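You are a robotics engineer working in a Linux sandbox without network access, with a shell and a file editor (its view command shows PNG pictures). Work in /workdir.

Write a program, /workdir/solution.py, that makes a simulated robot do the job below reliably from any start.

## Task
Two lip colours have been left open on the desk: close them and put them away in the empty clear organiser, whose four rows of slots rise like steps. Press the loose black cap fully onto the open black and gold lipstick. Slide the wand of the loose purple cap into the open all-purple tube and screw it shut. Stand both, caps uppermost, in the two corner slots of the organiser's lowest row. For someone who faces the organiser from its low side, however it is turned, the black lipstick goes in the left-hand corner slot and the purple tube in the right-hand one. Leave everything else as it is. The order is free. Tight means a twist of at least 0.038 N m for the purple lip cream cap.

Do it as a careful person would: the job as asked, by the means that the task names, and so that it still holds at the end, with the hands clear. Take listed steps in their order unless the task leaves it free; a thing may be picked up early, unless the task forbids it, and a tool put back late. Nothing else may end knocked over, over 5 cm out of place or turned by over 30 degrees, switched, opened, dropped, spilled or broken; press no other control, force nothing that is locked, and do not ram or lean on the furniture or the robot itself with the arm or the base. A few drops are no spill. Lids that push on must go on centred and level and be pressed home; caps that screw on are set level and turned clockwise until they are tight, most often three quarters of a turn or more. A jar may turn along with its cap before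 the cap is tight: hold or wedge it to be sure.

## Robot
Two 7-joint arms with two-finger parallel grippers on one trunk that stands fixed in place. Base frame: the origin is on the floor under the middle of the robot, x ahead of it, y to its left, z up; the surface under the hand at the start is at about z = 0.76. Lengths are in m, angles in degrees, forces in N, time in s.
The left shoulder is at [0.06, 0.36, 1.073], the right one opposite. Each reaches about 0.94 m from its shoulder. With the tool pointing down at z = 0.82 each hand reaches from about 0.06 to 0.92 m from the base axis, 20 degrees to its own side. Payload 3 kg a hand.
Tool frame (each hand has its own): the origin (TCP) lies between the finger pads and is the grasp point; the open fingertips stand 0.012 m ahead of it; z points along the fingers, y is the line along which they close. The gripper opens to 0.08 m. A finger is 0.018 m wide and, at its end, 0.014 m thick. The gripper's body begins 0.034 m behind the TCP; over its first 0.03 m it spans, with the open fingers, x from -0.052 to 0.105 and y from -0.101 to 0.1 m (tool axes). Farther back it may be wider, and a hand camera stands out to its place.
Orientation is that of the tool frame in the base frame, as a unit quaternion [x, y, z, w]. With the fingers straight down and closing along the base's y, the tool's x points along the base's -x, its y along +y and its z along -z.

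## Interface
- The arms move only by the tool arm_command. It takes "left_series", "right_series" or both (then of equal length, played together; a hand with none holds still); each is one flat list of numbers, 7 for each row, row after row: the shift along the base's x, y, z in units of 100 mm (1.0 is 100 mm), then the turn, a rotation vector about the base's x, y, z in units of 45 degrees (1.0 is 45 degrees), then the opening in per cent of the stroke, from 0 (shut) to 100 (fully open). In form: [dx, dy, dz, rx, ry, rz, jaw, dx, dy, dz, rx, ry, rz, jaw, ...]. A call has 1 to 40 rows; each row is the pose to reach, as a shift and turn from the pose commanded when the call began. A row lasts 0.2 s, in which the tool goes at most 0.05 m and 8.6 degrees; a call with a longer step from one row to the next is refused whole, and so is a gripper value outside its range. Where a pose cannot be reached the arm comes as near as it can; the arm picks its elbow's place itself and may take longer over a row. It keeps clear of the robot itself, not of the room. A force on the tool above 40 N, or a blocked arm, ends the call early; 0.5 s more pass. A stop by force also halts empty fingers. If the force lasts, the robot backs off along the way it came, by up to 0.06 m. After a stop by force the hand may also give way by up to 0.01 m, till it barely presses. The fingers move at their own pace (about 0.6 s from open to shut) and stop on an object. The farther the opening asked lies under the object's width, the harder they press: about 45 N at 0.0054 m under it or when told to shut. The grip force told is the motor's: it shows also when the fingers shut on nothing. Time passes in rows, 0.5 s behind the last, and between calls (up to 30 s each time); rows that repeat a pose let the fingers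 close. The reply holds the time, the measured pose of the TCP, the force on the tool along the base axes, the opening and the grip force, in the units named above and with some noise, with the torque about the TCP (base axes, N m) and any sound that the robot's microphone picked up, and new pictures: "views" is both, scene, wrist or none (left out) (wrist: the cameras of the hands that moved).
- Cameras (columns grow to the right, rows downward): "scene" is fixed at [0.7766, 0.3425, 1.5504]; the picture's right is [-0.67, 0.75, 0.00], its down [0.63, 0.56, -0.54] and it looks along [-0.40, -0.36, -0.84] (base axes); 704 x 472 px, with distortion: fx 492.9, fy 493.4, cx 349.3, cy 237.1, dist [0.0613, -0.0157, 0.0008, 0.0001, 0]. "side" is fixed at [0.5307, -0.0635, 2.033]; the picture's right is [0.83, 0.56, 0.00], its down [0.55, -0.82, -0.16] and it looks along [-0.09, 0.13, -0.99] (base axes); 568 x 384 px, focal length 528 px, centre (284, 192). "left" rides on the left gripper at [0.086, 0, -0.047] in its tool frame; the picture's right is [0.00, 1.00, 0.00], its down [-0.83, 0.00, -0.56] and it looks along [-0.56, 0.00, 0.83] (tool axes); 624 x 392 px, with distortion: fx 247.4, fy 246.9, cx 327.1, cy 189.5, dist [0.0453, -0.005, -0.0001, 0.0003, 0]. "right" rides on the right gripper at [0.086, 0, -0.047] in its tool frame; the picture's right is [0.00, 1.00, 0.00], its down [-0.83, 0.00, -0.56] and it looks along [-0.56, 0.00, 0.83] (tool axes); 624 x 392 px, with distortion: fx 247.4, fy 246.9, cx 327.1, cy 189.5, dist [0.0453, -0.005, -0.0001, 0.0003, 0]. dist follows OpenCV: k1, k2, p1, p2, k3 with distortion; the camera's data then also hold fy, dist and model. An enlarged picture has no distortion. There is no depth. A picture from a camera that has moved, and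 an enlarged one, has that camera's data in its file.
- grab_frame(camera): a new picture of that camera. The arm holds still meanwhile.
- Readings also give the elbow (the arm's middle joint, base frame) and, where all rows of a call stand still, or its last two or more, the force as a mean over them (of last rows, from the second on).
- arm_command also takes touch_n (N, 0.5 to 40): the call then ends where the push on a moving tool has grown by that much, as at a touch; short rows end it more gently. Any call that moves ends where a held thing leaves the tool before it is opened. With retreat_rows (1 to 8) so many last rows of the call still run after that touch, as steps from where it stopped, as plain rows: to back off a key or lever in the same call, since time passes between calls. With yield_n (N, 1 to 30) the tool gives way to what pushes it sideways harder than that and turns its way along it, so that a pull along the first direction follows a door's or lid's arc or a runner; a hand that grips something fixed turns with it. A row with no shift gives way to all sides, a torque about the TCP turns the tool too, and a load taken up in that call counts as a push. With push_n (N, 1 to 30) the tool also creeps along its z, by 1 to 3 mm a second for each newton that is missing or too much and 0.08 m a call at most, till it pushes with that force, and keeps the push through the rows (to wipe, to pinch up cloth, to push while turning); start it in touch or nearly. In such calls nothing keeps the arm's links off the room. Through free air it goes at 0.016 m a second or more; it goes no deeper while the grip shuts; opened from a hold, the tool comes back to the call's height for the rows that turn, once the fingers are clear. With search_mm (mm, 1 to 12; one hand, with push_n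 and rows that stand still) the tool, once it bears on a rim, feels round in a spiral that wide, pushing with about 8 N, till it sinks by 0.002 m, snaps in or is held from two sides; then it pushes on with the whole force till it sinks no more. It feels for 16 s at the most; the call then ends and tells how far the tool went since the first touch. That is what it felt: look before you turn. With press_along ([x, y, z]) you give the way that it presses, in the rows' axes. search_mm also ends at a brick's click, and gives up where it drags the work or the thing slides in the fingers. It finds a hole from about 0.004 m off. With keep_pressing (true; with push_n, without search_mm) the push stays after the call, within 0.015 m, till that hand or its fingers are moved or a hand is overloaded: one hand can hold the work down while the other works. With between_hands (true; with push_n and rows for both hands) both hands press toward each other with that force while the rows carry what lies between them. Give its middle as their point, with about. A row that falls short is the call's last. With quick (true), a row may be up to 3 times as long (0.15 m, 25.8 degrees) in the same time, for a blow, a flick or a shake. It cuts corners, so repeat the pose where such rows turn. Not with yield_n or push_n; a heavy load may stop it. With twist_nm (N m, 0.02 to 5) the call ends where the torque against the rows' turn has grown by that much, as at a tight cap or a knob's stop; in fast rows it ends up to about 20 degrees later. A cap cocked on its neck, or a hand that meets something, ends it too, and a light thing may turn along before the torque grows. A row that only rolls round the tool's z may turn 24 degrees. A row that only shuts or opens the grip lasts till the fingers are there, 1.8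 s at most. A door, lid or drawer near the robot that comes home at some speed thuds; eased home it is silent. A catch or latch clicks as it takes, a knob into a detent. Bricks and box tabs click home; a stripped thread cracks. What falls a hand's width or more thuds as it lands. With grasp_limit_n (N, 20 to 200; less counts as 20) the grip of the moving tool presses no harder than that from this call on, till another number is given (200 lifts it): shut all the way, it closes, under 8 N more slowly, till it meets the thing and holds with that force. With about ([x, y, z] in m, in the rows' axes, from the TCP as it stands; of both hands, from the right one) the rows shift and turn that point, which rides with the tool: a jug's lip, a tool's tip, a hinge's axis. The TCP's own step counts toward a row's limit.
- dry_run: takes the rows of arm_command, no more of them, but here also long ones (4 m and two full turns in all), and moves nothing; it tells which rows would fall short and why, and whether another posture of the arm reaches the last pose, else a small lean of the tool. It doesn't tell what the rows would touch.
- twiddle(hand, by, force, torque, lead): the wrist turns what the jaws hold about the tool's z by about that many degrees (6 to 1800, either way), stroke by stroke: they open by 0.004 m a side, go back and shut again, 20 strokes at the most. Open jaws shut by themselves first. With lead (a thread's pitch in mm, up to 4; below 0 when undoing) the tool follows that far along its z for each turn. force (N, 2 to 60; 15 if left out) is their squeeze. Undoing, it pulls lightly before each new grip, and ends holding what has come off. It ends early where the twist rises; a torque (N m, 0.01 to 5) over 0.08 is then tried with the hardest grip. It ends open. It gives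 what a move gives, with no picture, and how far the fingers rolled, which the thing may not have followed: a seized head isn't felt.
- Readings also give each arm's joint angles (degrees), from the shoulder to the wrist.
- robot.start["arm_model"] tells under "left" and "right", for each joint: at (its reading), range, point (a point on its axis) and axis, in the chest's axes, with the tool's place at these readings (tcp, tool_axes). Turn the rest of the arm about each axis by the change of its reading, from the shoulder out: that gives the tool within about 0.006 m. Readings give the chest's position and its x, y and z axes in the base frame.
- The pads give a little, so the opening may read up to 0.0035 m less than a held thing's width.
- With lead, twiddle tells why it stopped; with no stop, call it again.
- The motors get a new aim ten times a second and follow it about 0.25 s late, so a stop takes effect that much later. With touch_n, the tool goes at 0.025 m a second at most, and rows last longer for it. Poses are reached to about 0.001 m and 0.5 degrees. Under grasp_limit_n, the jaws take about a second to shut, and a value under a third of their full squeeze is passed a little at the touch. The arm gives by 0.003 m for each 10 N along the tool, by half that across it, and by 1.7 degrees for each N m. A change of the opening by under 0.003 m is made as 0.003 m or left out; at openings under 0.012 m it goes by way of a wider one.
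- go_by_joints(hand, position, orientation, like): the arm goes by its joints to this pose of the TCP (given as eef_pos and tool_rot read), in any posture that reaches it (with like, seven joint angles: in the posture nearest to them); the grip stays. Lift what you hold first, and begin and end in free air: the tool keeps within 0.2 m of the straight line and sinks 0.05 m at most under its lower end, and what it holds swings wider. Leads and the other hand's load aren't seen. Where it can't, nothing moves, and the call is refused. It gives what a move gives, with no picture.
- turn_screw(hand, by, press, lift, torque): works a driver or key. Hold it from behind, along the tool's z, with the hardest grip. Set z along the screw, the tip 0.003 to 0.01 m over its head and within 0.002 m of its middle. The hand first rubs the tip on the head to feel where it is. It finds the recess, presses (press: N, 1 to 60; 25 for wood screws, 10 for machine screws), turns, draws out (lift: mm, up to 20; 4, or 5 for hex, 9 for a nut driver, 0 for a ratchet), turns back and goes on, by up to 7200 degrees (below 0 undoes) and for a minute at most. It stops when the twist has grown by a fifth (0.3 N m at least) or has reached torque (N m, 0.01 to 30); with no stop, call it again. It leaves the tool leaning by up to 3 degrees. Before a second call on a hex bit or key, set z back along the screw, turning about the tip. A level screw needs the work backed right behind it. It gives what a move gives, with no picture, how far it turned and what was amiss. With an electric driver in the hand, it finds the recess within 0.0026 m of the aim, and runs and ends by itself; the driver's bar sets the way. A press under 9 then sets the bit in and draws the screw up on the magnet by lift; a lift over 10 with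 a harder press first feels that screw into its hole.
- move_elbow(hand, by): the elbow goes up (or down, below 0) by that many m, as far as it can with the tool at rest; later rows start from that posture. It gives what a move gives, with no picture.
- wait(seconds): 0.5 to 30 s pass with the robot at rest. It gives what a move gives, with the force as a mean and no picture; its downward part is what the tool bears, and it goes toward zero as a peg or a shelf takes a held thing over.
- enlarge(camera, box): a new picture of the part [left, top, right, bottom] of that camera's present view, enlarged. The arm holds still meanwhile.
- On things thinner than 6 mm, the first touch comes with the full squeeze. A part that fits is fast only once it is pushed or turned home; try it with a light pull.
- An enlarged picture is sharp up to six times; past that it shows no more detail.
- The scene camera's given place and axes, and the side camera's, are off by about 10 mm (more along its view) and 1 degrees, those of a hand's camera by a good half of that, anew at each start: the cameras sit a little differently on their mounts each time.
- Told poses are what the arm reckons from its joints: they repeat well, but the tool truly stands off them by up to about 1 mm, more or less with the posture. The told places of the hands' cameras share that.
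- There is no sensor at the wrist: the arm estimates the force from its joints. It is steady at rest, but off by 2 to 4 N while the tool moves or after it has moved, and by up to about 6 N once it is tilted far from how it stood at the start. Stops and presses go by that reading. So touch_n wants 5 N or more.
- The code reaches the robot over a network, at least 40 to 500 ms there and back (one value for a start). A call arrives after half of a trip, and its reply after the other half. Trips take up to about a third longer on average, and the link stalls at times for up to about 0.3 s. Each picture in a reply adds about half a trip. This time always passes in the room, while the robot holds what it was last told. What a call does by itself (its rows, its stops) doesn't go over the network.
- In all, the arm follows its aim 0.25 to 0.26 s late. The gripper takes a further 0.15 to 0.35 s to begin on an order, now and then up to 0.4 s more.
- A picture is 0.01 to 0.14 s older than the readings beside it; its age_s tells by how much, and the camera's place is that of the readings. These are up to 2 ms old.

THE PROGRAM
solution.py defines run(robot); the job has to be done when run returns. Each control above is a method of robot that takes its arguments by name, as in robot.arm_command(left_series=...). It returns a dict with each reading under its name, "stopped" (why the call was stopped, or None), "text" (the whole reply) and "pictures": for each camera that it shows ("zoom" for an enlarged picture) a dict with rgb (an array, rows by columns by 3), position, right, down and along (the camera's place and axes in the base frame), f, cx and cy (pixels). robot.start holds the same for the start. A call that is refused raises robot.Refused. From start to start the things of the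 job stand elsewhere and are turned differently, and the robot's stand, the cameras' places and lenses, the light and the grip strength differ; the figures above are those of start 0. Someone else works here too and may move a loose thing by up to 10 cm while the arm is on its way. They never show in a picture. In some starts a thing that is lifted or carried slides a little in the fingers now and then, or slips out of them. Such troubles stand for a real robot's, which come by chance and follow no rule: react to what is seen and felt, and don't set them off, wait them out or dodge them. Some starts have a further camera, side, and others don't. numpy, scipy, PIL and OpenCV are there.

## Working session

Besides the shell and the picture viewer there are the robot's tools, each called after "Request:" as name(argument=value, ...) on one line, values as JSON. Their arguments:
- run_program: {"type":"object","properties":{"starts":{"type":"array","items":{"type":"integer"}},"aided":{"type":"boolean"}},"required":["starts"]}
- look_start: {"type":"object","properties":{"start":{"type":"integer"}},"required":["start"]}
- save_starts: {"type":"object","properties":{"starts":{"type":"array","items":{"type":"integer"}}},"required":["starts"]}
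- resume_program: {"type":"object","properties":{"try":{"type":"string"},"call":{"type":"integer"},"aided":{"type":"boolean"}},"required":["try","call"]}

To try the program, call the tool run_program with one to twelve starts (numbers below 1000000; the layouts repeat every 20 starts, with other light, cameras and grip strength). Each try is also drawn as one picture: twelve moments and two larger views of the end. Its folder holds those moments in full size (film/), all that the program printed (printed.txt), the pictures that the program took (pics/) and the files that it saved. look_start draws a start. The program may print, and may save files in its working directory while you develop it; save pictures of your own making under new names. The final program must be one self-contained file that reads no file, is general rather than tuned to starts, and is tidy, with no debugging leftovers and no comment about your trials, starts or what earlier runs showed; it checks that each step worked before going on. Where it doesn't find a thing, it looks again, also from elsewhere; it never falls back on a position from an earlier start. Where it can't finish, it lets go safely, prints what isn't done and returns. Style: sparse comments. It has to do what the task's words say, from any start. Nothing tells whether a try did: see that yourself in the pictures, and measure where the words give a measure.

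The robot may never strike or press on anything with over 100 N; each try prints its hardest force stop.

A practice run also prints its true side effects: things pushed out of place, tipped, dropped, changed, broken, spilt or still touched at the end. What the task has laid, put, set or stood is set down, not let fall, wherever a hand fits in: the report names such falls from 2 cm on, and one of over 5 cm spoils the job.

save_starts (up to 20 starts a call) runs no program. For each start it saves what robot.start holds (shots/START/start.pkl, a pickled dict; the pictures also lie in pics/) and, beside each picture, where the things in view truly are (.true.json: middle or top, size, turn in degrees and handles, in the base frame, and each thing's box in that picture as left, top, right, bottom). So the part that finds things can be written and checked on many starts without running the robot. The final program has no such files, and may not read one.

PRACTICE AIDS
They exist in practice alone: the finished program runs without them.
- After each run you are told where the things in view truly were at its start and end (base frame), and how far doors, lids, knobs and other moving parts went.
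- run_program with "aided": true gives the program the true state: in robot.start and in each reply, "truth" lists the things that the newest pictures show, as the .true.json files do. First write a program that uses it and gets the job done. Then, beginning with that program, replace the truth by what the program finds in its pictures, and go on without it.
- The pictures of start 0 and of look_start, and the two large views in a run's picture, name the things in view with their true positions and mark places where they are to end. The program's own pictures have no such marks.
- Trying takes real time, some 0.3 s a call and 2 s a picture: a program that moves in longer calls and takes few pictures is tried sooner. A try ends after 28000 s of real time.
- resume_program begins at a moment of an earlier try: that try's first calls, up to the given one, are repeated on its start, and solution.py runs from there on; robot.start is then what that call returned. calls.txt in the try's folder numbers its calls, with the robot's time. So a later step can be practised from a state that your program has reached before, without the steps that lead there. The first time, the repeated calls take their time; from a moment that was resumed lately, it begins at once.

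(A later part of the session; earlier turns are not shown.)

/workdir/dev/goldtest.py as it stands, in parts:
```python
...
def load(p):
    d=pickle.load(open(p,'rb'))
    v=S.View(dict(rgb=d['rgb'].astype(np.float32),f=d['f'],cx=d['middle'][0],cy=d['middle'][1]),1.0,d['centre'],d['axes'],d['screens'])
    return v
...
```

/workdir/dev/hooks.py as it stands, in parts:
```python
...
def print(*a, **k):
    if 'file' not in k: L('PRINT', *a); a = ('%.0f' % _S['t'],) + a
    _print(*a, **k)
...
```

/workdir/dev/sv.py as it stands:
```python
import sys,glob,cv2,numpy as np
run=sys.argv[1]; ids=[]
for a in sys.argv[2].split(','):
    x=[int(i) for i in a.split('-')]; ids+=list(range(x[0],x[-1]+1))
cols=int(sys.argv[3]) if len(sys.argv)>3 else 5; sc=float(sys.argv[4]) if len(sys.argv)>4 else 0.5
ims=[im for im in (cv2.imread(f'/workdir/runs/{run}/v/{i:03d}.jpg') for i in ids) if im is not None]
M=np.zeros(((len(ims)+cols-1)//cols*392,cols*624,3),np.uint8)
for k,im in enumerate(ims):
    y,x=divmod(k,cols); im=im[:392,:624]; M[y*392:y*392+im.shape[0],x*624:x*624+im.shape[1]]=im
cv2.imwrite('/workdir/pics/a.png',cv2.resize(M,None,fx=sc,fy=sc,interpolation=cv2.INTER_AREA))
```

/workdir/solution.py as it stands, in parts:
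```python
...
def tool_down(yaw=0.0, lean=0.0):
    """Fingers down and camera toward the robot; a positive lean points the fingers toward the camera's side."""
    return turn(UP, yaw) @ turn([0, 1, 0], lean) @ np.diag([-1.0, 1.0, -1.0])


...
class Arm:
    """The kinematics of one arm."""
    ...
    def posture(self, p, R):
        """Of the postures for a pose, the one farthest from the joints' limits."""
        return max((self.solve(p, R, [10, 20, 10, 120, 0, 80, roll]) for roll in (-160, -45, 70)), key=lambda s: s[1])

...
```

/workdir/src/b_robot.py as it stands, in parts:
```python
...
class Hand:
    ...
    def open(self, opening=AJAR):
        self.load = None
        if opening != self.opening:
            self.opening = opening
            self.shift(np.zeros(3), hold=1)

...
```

```bash
cd /workdir && grep -h MOUNT runs/032_*/dev.log; grep -v "   \. " runs/032_start1231/dev.log | sed -n 18,75p | cut -c1-220; python3 - <<'E'
import pickle,sys,numpy as np
sys.dont_write_bytecode=True
import glob
print(glob.glob('shots/*')[:3])
s=pickle.load(open(sorted(glob.glob('shots/*/start.pkl'))[0],'rb'))
print(s['arm_model']['left'])
E
```

```text
   9.6 c8 MOUNT left [ 8.5 -4.7  3.8] [ 0.08  0.57 -0.77]
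  23.3 c20 MOUNT right [-2.2 -2.9 -0.6] [ 0.38 -0.39 -0.3 ]
   9.9 c8 MOUNT left [-4.2  2.5 12.8] [-0.04  0.09 -0.09]
  22.5 c19 MOUNT right [ 3.9 -3.2 -6.9] [ 0.58 -0.31  0.39]
   7.7 c8 MOUNT left [10.8  7.1 -5.3] [-0.2   0.48 -0.3 ]
  17.9 c20 MOUNT right [ 0.5  1.9 -1.5] [0.1  0.16 0.31]
  23.3 c22   best purple cap p[ 447.8 -170.8  768.5] a[-1.0, -0.001, -0.005] q1.00/0.75 others 0.75 0.24 0.01
  23.3 c23 look 6 r scan
  23.3 c23   best open tube p[448.  -70.7 768.2] a[1.0, -0.003, 0.003] q0.82/0.91 others 0.00 0.02 0.00 0.75 0.25
  23.3 c23 >> locate_organiser
  32.5 c28 look 7 r lookouts
  32.5 c29 look 8 r locate_organiser
  32.5 c29   best organiser p[688.6  29.7 759.5] a[1.0, -0.001, -0.0] q1.00/1.00 others 1.00 0.41 0.16 0.20
  32.5 c29 >> locate black lipstick
  32.5 c29 >> grasp left black cap 
  43.6 c35 look 9 l refresh
  43.6 c35   best black cap p[499.4 229.8 760. ] a[0.007, 0.002, 1.0] q1.00/1.00 others 1.00 1.00
  45.8 c37   truth black lipstick ([0.345, 0.26, 0.773], 175.0, 0)
  45.8 c37 look 10 l refresh
  45.8 c37   best black cap p[499.7 229.8 760. ] a[0.004, -0.001, 1.0] q1.00/1.00 others 0.99 1.00
  51.4 c40   keep left black cap p[ 0.5 -0.  37.1] a[-0.006, 0.0, -1.0] q1.00/0.00
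  51.4 c40 >> join black lipstick
  55.4 c44   truth black lipstick cap ([0.438, 0.253, 0.86], -90.0, 0)
  55.4 c44 look 11 l refresh
  55.4 c44   best open lipstick p[439.1 252.7 760.1] a[0.001, 0.0, 1.0] q0.00/0.01 others 0.00
  55.4 c44 PRINT black lipstick: the open lipstick is not where it was
  55.4 c44 >> recover
  57.7 c45 >> locate_organiser
  57.7 c45 >> locate black lipstick
  62.5 c48   truth black lipstick cap ([0.438, 0.253, 0.92], -90.0, 0)
  62.5 c48 look 12 r lookouts
  62.5 c49 look 13 r scan
  62.5 c49   best open lipstick p[ 708.6 -271.4  769.9] a[0.988, 0.155, -0.002] q0.21/0.23 others 0.00 0.00 0.05 0.03 0.00
  70.1 c54   truth black lipstick cap ([0.481, 0.339, 0.937], -90.0, 0)
  70.1 c54 look 14 r lookouts
  70.1 c55 look 15 r scan
  70.1 c55   best open lipstick p[699.5 248.1 769.9] a[-0.993, 0.115, 0.002] q0.25/0.65 others 0.16 0.07 0.00
  70.1 c56 look 16 r scan
  70.1 c56   best open lipstick p[729.6 243.5 769.9] a[-0.993, 0.118, 0.001] q0.16/0.56 others 0.00 0.00 0.00 0.09 0.00 0.02
  70.1 c57 look 17 r scan
  70.1 c57   best open lipstick p[699.5 248.3 769.8] a[-0.993, 0.114, 0.0] q0.18/0.67 others 0.00 0.05 0.12 0.10
  76.8 c60   truth black lipstick cap ([0.48, 0.339, 0.937], -90.0, 0)
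  76.8 c60 look 18 r lookouts
  76.8 c61 look 19 r scan
  76.8 c61   best open lipstick p[ 736.9 -257.   769.8] a[0.994, -0.106, 0.001] q0.28/0.48 others 0.00 0.02 0.00 0.11 0.13 0.06
  76.8 c62 look 20 r scan
  76.8 c62   best open lipstick p[ 708.5 -270.6  769.8] a[0.995, -0.102, -0.0] q0.29/0.42 others 0.10 0.04 0.00 0.12 0.10 0.04
  76.8 c63 look 21 r scan
  76.8 c63   best open lipstick p[ 705.2 -271.1  760. ] a[0.001, 0.001, 1.0] q0.25/0.39 others 0.10 0.04 0.01 0.06 0.09 0.05
  83.4 c66 look 22 r lookouts
  83.4 c67 look 23 r scan
  83.4 c67   best open lipstick p[ 766.3 -587.4  769.9] a[0.994, -0.106, 0.004] q0.23/0.65 others 0.08 0.01 0.02 0.15 0.01
  83.4 c68 look 24 r scan
  83.4 c68   best open lipstick p[ 766.4 -587.2  769.9] a[0.993, -0.115, -0.003] q0.25/0.62 others 0.00 0.10 0.00 0.15 0.05 0.04
  83.4 c69 look 25 r scan
  83.4 c69   best open lipstick p[ 760.7 -277.   770. ] a[-0.995, 0.099, -0.001] q0.42/0.54 others 0.03 0.02 0.02 0.07 0.23 0.13
  89.5 c72   truth black lipstick cap ([0.512, 0.2, 1.009], -90.0, 40)
  89.5 c72 look 26 l lookouts
  89.5 c73 look 27 l scan
  89.5 c73   best open lipstick p[343.7 259.4 760.1] a[0.002, 0.003, 1.0] q0.78/0.94 others 0.73 0.18 0.07 0.00
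  89.5 c73 >> join black lipstick
  89.5 c73 PRINT black lipstick: the left hand finds no room or reach
  89.5 c73 >> recover
  89.5 c73 >> locate_organiser
['shots/3', 'shots/8', 'shots/5']
{'at': [8.62, -9.72, 6.38, 128.21, 1.23, 61.42, 14.32], 'range': [[-164.0, 164.0], [-99.0, 99.0], [-164.0, 164.0], [6.0, 174.0], [-164.0, 164.0], [-33.0, 179.0], [-209.0, 119.0]], 'point': [[0.06, 0.36, 0.0], [0.06, 0.36, 0.0], [0.0073, 0.368, 0.3115], [0.0858, 0.3468, 0.3253], [0.4504, 0.2519, 0.2143], [0.4504, 0.2519, 0.2143], [0.5357, 0.2301, 0.1073]], 'axis': [[0.0, 0.0, -1.0], [0.15, 0.9887, 0.0], [0.1669, -0.0253, -0.9857], [0.2573, 0.9661, 0.0188], [-0.8511, 0.2174, 0.4779], [0.2475, 0.9689, -0.0001], [-0.0005, 0.0002, 1.0]], 'slides': [False, False, False, False, False, False, False], 'tcp': [0.5357, 0.2301, 0.0073], 'tool_axes': [[-1.0, 0.0001, -0.0005], [0.0001, 1.0, -0.0002], [0.0005, -0.0002, -1.0]]}
```

View /workdir/runs/032_start1231/film.png

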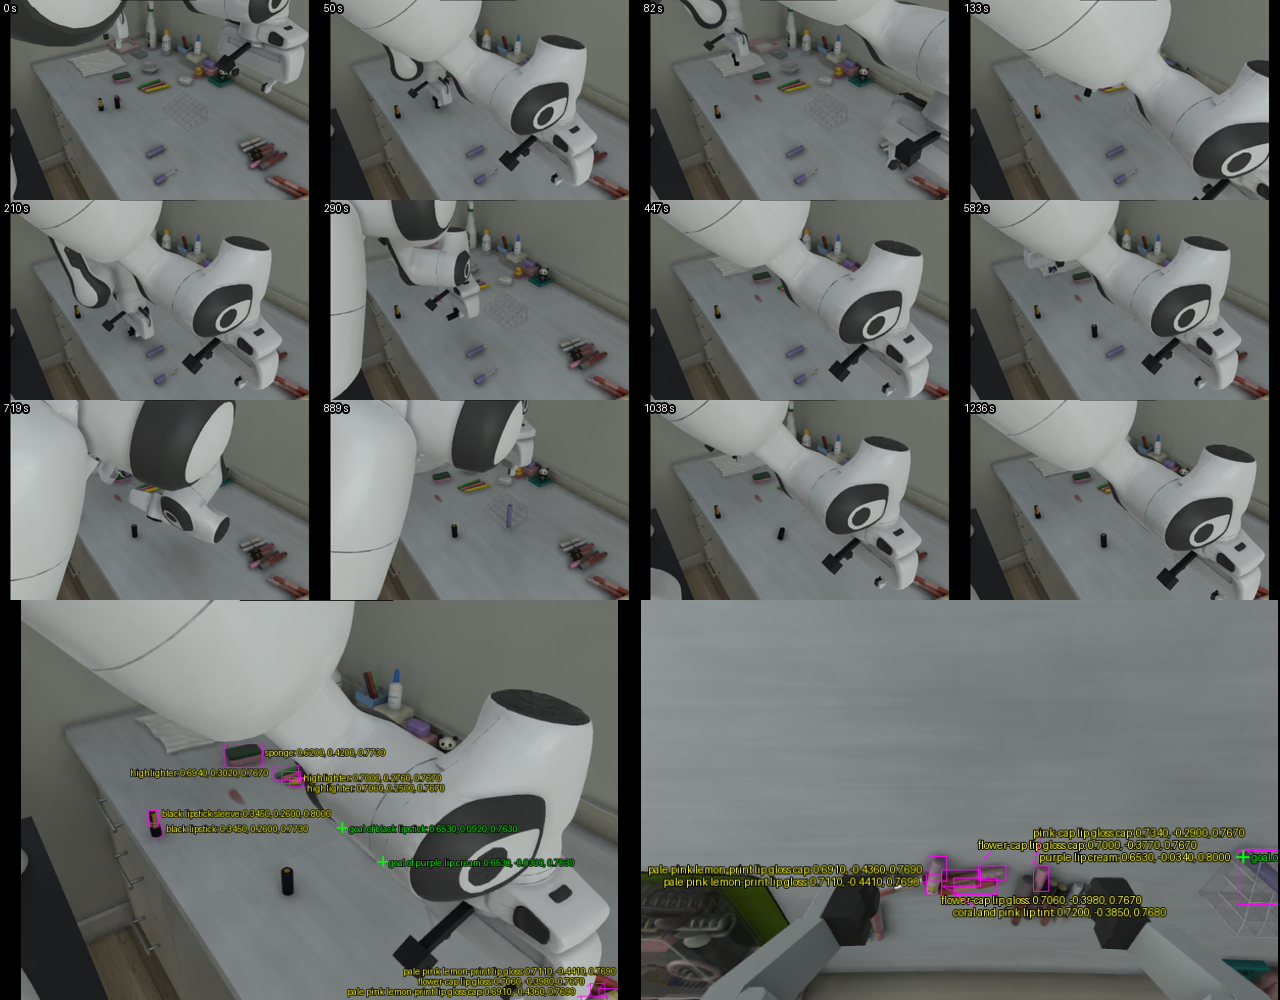

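```bash
cd /workdir && cat > dev/reachmap.py <<'E'
import sys,pickle,numpy as np
sys.path.insert(0,'/workdir'); sys.dont_write_bytecode=True
import solution as S
np.set_printoptions(precision=1,suppress=True,linewidth=200)
s=pickle.load(open('shots/0/start.pkl','rb'))
L=S.Arm(s,'left')
for yaw in (0,-30,30,-60,60,-90):
  for z in (0.818,0.878):
    q,room=L.posture(np.array([0.36,0.255,z]),S.tool_down(yaw)); print(yaw,z,q,round(room,1))
E
python3 dev/reachmap.py; grep -v "   \. " runs/032_start1231/dev.log | sed -n 75,85p | cut -c1-220; grep "   \. " runs/032_start1231/dev.log | sed -n 40,60p | cut -c1-200
```

```text
0 0.818 [  8.3  -0.   11.  170.1   0.    9.9  19.3] 3.9
0 0.878 [  6.  -16.   16.3 170.8  10.6  25.   12.2] 3.2
-30 0.818 [  7.6  -0.   11.7 170.1   0.    9.9 -10.7] 3.9
-30 0.878 [  1.2 -16.5  22.3 170.6  14.6  25.4 -20.5] 3.4
30 0.818 [  8.6  -0.   10.7 170.1   0.    9.9  49.3] 3.9
30 0.878 [  2.9 -16.3  20.2 170.7  13.2  25.2  40.4] 3.3
-60 0.818 [  6.6  -0.   12.7 170.1   0.    9.9 -40.7] 3.9
-60 0.878 [  3.2 -16.3  19.8 170.7  12.9  25.2 -49.4] 3.3
60 0.818 [  8.7  -0.   10.6 170.1   0.    9.9  79.3] 3.9
60 0.878 [ -4.3 -17.1  29.1 170.4  19.1  25.9  66.4] 3.6
-90 0.818 [  5.6  -0.   13.7 170.1   0.    9.9 -70.7] 3.9
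-90 0.878 [  5.  -16.1  17.6 170.7  11.4  25.1 -78.4] 3.3
  89.5 c73 >> locate_organiser
  89.5 c73 >> locate black lipstick
  89.5 c73 >> join black lipstick
  89.5 c73 PRINT black lipstick: the left hand finds no room or reach
  89.5 c73 >> recover
  89.5 c73 >> locate_organiser
  89.5 c73 >> locate black lipstick
  97.1 c76 look 28 r lookouts
  97.1 c77 look 29 r scan
  97.1 c77   best open lipstick p[ 714.7 -259.7  770. ] a[0.107, -0.994, -0.004] q0.13/0.36 others 0.00 0.03 0.00 0.05
 106.5 c82   truth black lipstick cap ([0.48, 0.341, 0.937], -90.0, 0)
  95.1 c74    . 7 r [ 519.8 -200.5 1020.4] g 0.0799 Fl [1.2, 1.4, -0.6] Fr [0.7, 0.9, 1.1] j7 14.1 move<travel<lookouts<locate
  97.1 c75    . 2 r [ 520.6 -199.3 1019.8] g 0.0799 Fl [1.1, 1.3, -0.5] Fr [0.4, 1.0, 1.5] j7 14.2 move<travel<lookouts<locate
 100.6 c78    . 5 l [479.7 339.5 950.2] g 0.0196 Fl [1.2, 0.5, 0.3] Fr [1.1, 1.1, 0.4] j7 2.9 move<travel<park<make_way<lookouts
 101.8 c79    . 2 l [479.8 341.  949.9] g 0.0196 Fl [1.0, -0.2, 0.5] Fr [0.9, 0.7, 1.0] j7 3.0 move<travel<park<make_way<lookouts
 104.6 c80    . 6 r [ 620.  -20. 1020.] g 0.0799 Fl [1.3, -0.7, -0.5] Fr [-0.9, -0.1, 0.0] j7 31.8 move<travel<lookouts<locate
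 106.5 c81    . 2 r [ 620.1  -20.  1019.8] g 0.0799 Fl [1.3, -0.6, -0.5] Fr [-2.0, 0.4, -0.3] j7 31.6 move<travel<lookouts<locate
 111.9 c86    . 7 r [ 619.7 -279.7 1020.4] g 0.0799 Fl [0.6, -0.5, -1.3] Fr [-1.9, 0.1, -0.4] j7 7.1 move<travel<lookouts<locate
 113.1 c87    . 2 r [ 619.7 -280.  1020. ] g 0.0799 Fl [0.6, -0.6, -1.1] Fr [-1.8, -0.4, 0.4] j7 7.2 move<travel<lookouts<locate
 117.8 c91    . 6 r [ 479.2 -450.5 1019.3] g 0.0799 Fl [-0.9, -0.3, -0.4] Fr [-0.8, 1.8, 0.1] j7 -8.4 move<travel<lookouts<locate
 119.1 c92    . 2 r [ 480.3 -449.9 1019.9] g 0.0799 Fl [-0.4, -0.9, -0.1] Fr [-1.5, 1.0, 0.1] j7 -8.4 move<travel<lookouts<locate
 122.6 c95    . 5 l [ 619.8  219.7 1020.5] g 0.0196 Fl [0.4, -0.1, -0.3] Fr [-0.5, 2.1, -1.2] j7 13.0 move<travel<lookouts<locate
 123.9 c96    . 2 l [ 619.7  219.8 1020. ] g 0.0196 Fl [0.4, 0.8, 0.4] Fr [-0.7, 2.4, -0.7] j7 13.1 move<travel<lookouts<locate
 128.6 c101    . 4 r [ 480.2 -449.5  950.2] g 0.0799 Fl [-0.3, 0.1, 0.7] Fr [-0.4, 0.8, -0.8] j7 -10.3 move<travel<park<make_way<lookouts
 129.8 c102    . 2 r [ 479.8 -450.4  950.6] g 0.0799 Fl [0.4, -0.2, -0.3] Fr [0.1, 0.8, -1.8] j7 -10.2 move<travel<park<make_way<lookouts
 132.8 c103    . 7 l [450.5   0.6 999.8] g 0.0196 Fl [1.2, 1.3, -1.1] Fr [-0.2, 1.1, 0.2] j7 33.1 move<travel<lookouts<locate
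 134.1 c104    . 2 l [450.4   0.6 999.8] g 0.0196 Fl [1.2, 1.2, -1.1] Fr [-0.2, 1.0, 0.2] j7 33.1 move<travel<lookouts<locate
 138.5 c107    . 5 l [ 480.6    1.1 1051.7] g 0.0196 Fl [0.8, 0.5, -2.1] Fr [-0.1, 0.9, 0.3] j7 33.9 back_off<recover
 141.1 c108    . 9 l [479.4 339.4 950.9] g 0.0196 Fl [-0.7, -0.3, 0.8] Fr [-1.3, -0.2, 0.3] j7 2.7 move<travel<park<make_way<lookouts
 143.1 c109    . 2 l [480.5 339.  949.4] g 0.0196 Fl [0.5, -0.4, -0.3] Fr [-1.7, -0.2, 0.7] j7 3.3 move<travel<park<make_way<lookouts
 146.3 c110    . 12 r [ 620.   -19.1 1020.4] g 0.0799 Fl [0.4, -0.9, -0.2] Fr [-1.6, -0.4, -0.3] j7 32.8 move<travel<lookouts<locate
 147.6 c111    . 2 r [ 620.   -21.3 1018.8] g 0.0799 Fl [0.6, -0.4, -0.5] Fr [-0.2, 1.1, 0.5] j7 32.5 move<travel<lookouts<locate
```

```bash
cd /workdir && awk '$1>100 && $1<260' runs/032_start1837/dev.log | grep -v "   \. " | cut -c1-200 | head -120
```

```text
 103.5 c109 look 18 r refresh
 103.5 c109   best purple cap p[ 450.  -220.3  768.1] a[-1.0, -0.001, -0.002] q1.00/0.87 others 0.85 0.87
 105.1 c111 look 19 r refresh
 105.1 c111   best purple cap p[ 450.7 -220.3  767.9] a[-1.0, -0.0, -0.002] q1.00/0.93 others 0.93 0.93 0.02
 109.6 c114   keep right purple cap p[-6.3 -0.   5.3] a[0.863, -0.0, 0.506] q1.00/0.00
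 117.0 c119 PRINT purple lip cream: the purple cap slipped out of the right hand
 117.0 c119 >> recover
 120.2 c121 >> locate_organiser
 120.2 c121 >> locate purple lip cream
 126.3 c125   truth purple lip cream ([0.487, -0.123, 0.768], -90.0, 90)
 126.3 c125   truth purple lip cream cap ([0.504, -0.11, 0.775], -148.0, 100)
 126.3 c125 look 20 r lookouts
 126.3 c126 look 21 r scan
 126.3 c126   best purple cap p[ 501.4 -103.4  768.4] a[-0.568, 0.823, 0.002] q0.98/0.83 others 0.81 0.17 0.04
 126.3 c126 >> present purple cap
 126.3 c126 >> grasp right purple cap 
 126.3 c126 >> grasp right purple cap 
 132.0 c130 look 22 r refresh
 132.0 c130   best purple cap p[ 508.8 -118.5  768.7] a[-0.518, 0.855, 0.004] q0.72/0.67 others 0.17 0.48 0.24
 133.8 c132 look 23 r refresh
 133.8 c132   best purple cap p[ 511.8 -123.3  769.2] a[-0.516, 0.857, -0.002] q0.71/0.70 others 0.13 0.50 0.04
 137.2 c134 PRINT purple lip cream: the right hand was stopped: stopped in row 7 (right hand): the force on the tool changed by as much as was asked; the commanded pose now lies on the row's line, as 
 137.2 c134 >> recover
 138.9 c135 >> locate_organiser
 138.9 c135 >> locate purple lip cream
 138.9 c135 >> present purple cap
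 138.9 c135 >> grasp right purple cap 
 138.9 c135 >> grasp right purple cap 
 138.9 c135 >> grasp left purple cap 
 138.9 c135 PRINT purple lip cream: neither hand got round the purple cap
 138.9 c135 >> recover
 140.8 c136 >> locate_organiser
 140.8 c136 >> locate purple lip cream
 145.9 c140   truth purple lip cream cap ([0.505, -0.11, 0.775], -147.0, 100)
 145.9 c140 look 24 r lookouts
 145.9 c141 look 25 r scan
 145.9 c141   best purple cap p[ 501.6 -103.2  768.5] a[-0.574, 0.819, -0.001] q0.99/0.82 others 0.81 0.16 0.05
 145.9 c141 >> present purple cap
 145.9 c141 >> grasp right purple cap 
 145.9 c141 >> grasp right purple cap 
 151.4 c145 look 26 r refresh
 151.4 c145   best purple cap p[ 508.9 -117.9  768.9] a[-0.526, 0.85, -0.011] q0.71/0.70 others 0.19 0.50 0.27
 153.2 c147 look 27 r refresh
 153.2 c147   best purple cap p[ 511.7 -122.6  769.5] a[-0.525, 0.851, -0.016] q0.70/0.61 others 0.12 0.43 0.04
 156.6 c149 PRINT purple lip cream: the right hand was stopped: stopped in row 7 (right hand): the force on the tool changed by as much as was asked; the commanded pose now lies on the row's line, as 
 156.6 c149 >> recover
 158.4 c150 >> locate_organiser
 158.4 c150 >> locate purple lip cream
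 166.7 c157   truth purple lip cream cap ([0.505, -0.109, 0.775], -147.0, 100)
 166.7 c157 look 28 l lookouts
 166.7 c158 look 29 l scan
 166.7 c158   best purple cap p[ 507.2 -118.6  768.6] a[-0.493, 0.87, 0.001] q0.64/0.60 others 0.38 0.14 0.26
 166.7 c159 look 30 l scan
 166.7 c159   best purple cap p[ 505.9 -116.5  768.7] a[-0.495, 0.869, -0.004] q0.65/0.62 others 0.40 0.15 0.08
 166.7 c160 look 31 l scan
 166.7 c160   best purple cap p[ 490.6 -130.1  768.4] a[-0.853, 0.522, 0.002] q0.21/0.34 others 0.07 0.06 0.04
 166.7 c161 look 32 l scan
 166.7 c161   best open tube p[ 450.1 -123.   768.7] a[1.0, -0.021, -0.008] q0.70/0.81 others 0.01 0.00 0.57 0.14 0.18
 166.7 c161 >> present purple cap
 166.7 c161 >> grasp right purple cap 
 166.7 c161 >> grasp right purple cap 
 166.7 c161 >> grasp left purple cap 
 166.7 c161 PRINT purple lip cream: neither hand got round the purple cap
 166.7 c161 >> recover
 166.7 c161 >> locate_organiser
 166.7 c161 >> locate purple lip cream
 166.7 c162 look 33 l lookouts
 166.7 c163 look 34 l scan
 166.7 c163   best purple cap p[ 506.4 -117.2  768.6] a[-0.493, 0.87, -0.001] q0.65/0.67 others 0.44 0.14 0.06
 166.7 c164 look 35 l scan
 166.7 c164   best purple cap p[ 505.9 -116.6  768.6] a[-0.494, 0.87, -0.002] q0.65/0.61 others 0.40 0.14 0.19
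 166.7 c165 look 36 l scan
 166.7 c165   best purple cap p[ 450.5 -124.   768.3] a[1.0, 0.021, 0.007] q0.19/0.40 others 0.04 0.06 0.07
 166.7 c166 look 37 l scan
 166.7 c166   best open tube p[ 450.1 -123.3  768.4] a[1.0, -0.012, 0.0] q0.70/0.83 others 0.01 0.00 0.58 0.16 0.18
 166.7 c166 >> present purple cap
 166.7 c166 >> grasp right purple cap 
 166.7 c166 >> grasp right purple cap 
 166.7 c166 >> grasp left purple cap 
 166.7 c166 PRINT purple lip cream: neither hand got round the purple cap
 166.7 c166 >> recover
 166.7 c166 >> locate_organiser
 166.7 c166 >> locate purple lip cream
 178.6 c172 look 38 r lookouts
 178.6 c173 look 39 r scan
 178.6 c173   best purple cap p[ 479.8 -123.1  768.6] a[1.0, -0.009, -0.005] q0.26/0.67 others 0.07 0.17 0.02
 178.6 c174 look 40 r scan
 178.6 c174   best purple cap p[ 479.8 -123.1  768.5] a[1.0, -0.01, -0.003] q0.27/0.67 others 0.06 0.18 0.03
 185.7 c179 look 41 l lookouts
 185.7 c180 look 42 l scan
 185.7 c180   best purple cap p[ 499.6 -108.8  768.6] a[-0.456, 0.89, 0.004] q0.44/0.88 others 0.17 0.39 0.18
 185.7 c181 look 43 l scan
 185.7 c181   best purple cap p[ 499.7 -108.8  768.7] a[-0.46, 0.888, -0.002] q0.44/0.88 others 0.22 0.39 0.07
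 185.7 c182 look 44 l scan
 185.7 c182   best open tube p[483.3 -77.2 768.5] a[0.425, -0.905, -0.002] q0.45/0.63 others 0.11 0.00 0.29 0.01 0.08
 185.7 c183 look 45 l scan
 185.7 c183   best open tube p[483.3 -77.1 768.5] a[0.422, -0.907, -0.003] q0.46/0.61 others 0.09 0.00 0.03 0.28 0.00 0.04
 190.4 c186 look 46 r lookouts
 190.4 c187 look 47 r scan
 190.4 c187   best purple cap p[ 500.8 -101.   768.4] a[-0.583, 0.812, -0.002] q0.83/0.74 others 0.61 0.34 0.04
 190.4 c188 look 48 r scan
 190.4 c188   best open tube p[ 449.2 -123.1  768.5] a[1.0, 0.003, -0.001] q0.75/0.82 others 0.06 0.00 0.00 0.61 0.08 0.32
 190.4 c188 >> present purple cap
 190.4 c188 >> grasp right purple cap 
 190.4 c188 >> grasp right purple cap 
 199.1 c194 look 49 r refresh
 199.1 c194   best purple cap p[ 501.4 -104.5  768.9] a[-0.53, 0.848, -0.004] q0.33/0.73 others 0.10 0.25
 199.1 c194 PRINT purple lip cream: the purple cap is not where it was
 199.1 c194 >> recover
 201.1 c195 >> locate_organiser
 201.1 c195 >> locate purple lip cream
 206.4 c199 look 50 r lookouts
 206.4 c200 look 51 r scan
 206.4 c200   best purple cap p[ 501.8 -102.5  768.3] a[-0.584, 0.812, 0.004] q0.99/0.82 others 0.81 0.17 0.04
 206.4 c200 >> present purple cap
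 206.4 c200 >> grasp right purple cap 
 206.4 c200 >> grasp right purple cap 
 212.4 c204 look 52 r refresh
 212.4 c204   best purple cap p[ 508.9 -116.3  768.5] a[-0.534, 0.846, 0.002] q0.70/0.73 others 0.16 0.51 0.28
 214.3 c206 look 53 r refresh
```

View /workdir/runs/032_start1837/film.png

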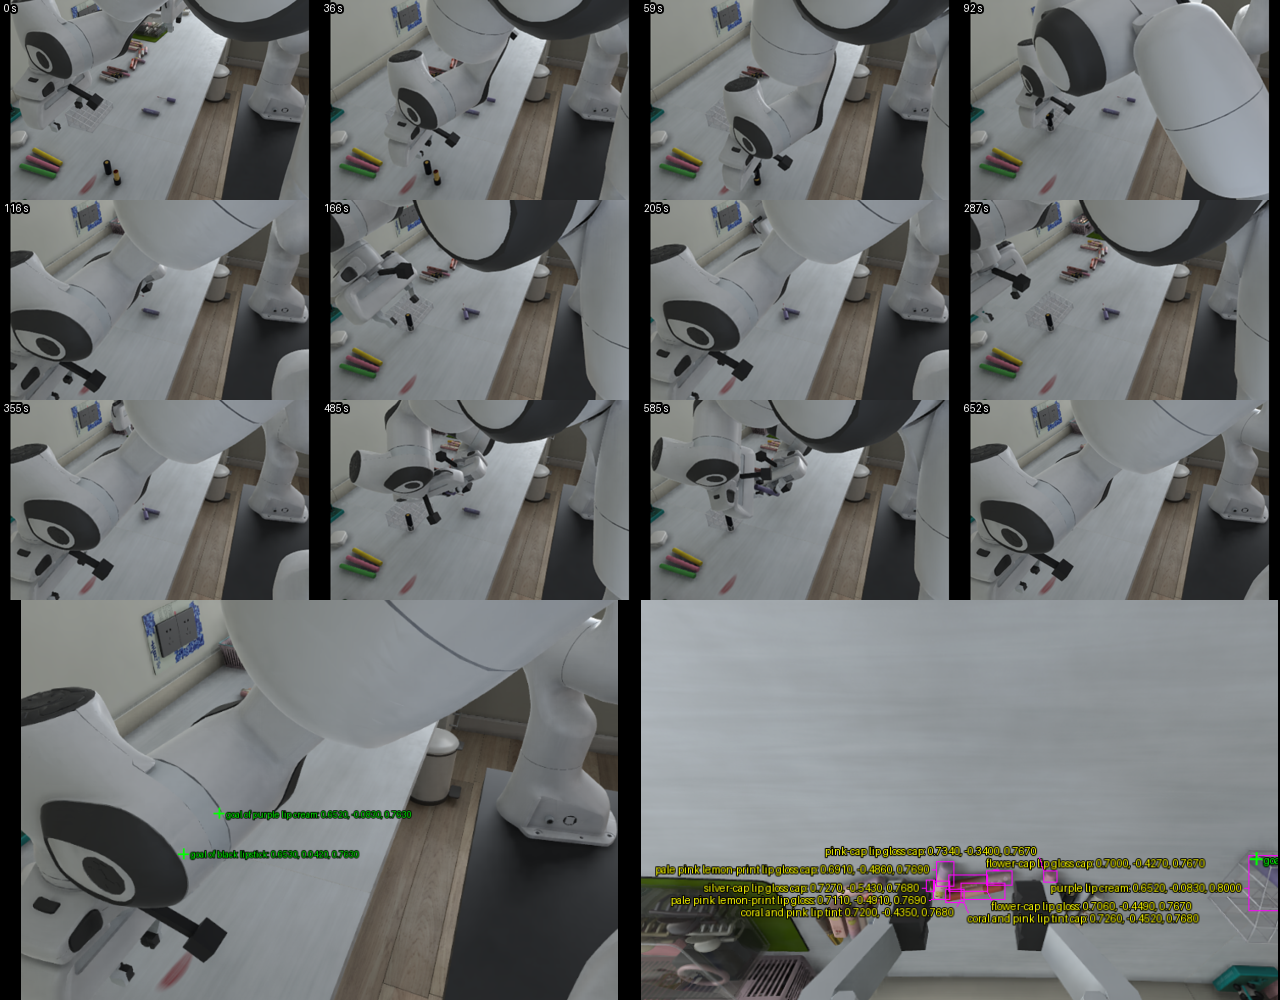

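```bash
cd /workdir && python3 dev/sv.py 032_start1837 21-23,29,32,42,44,48,49 3 0.75
```

```text
(no output)
```

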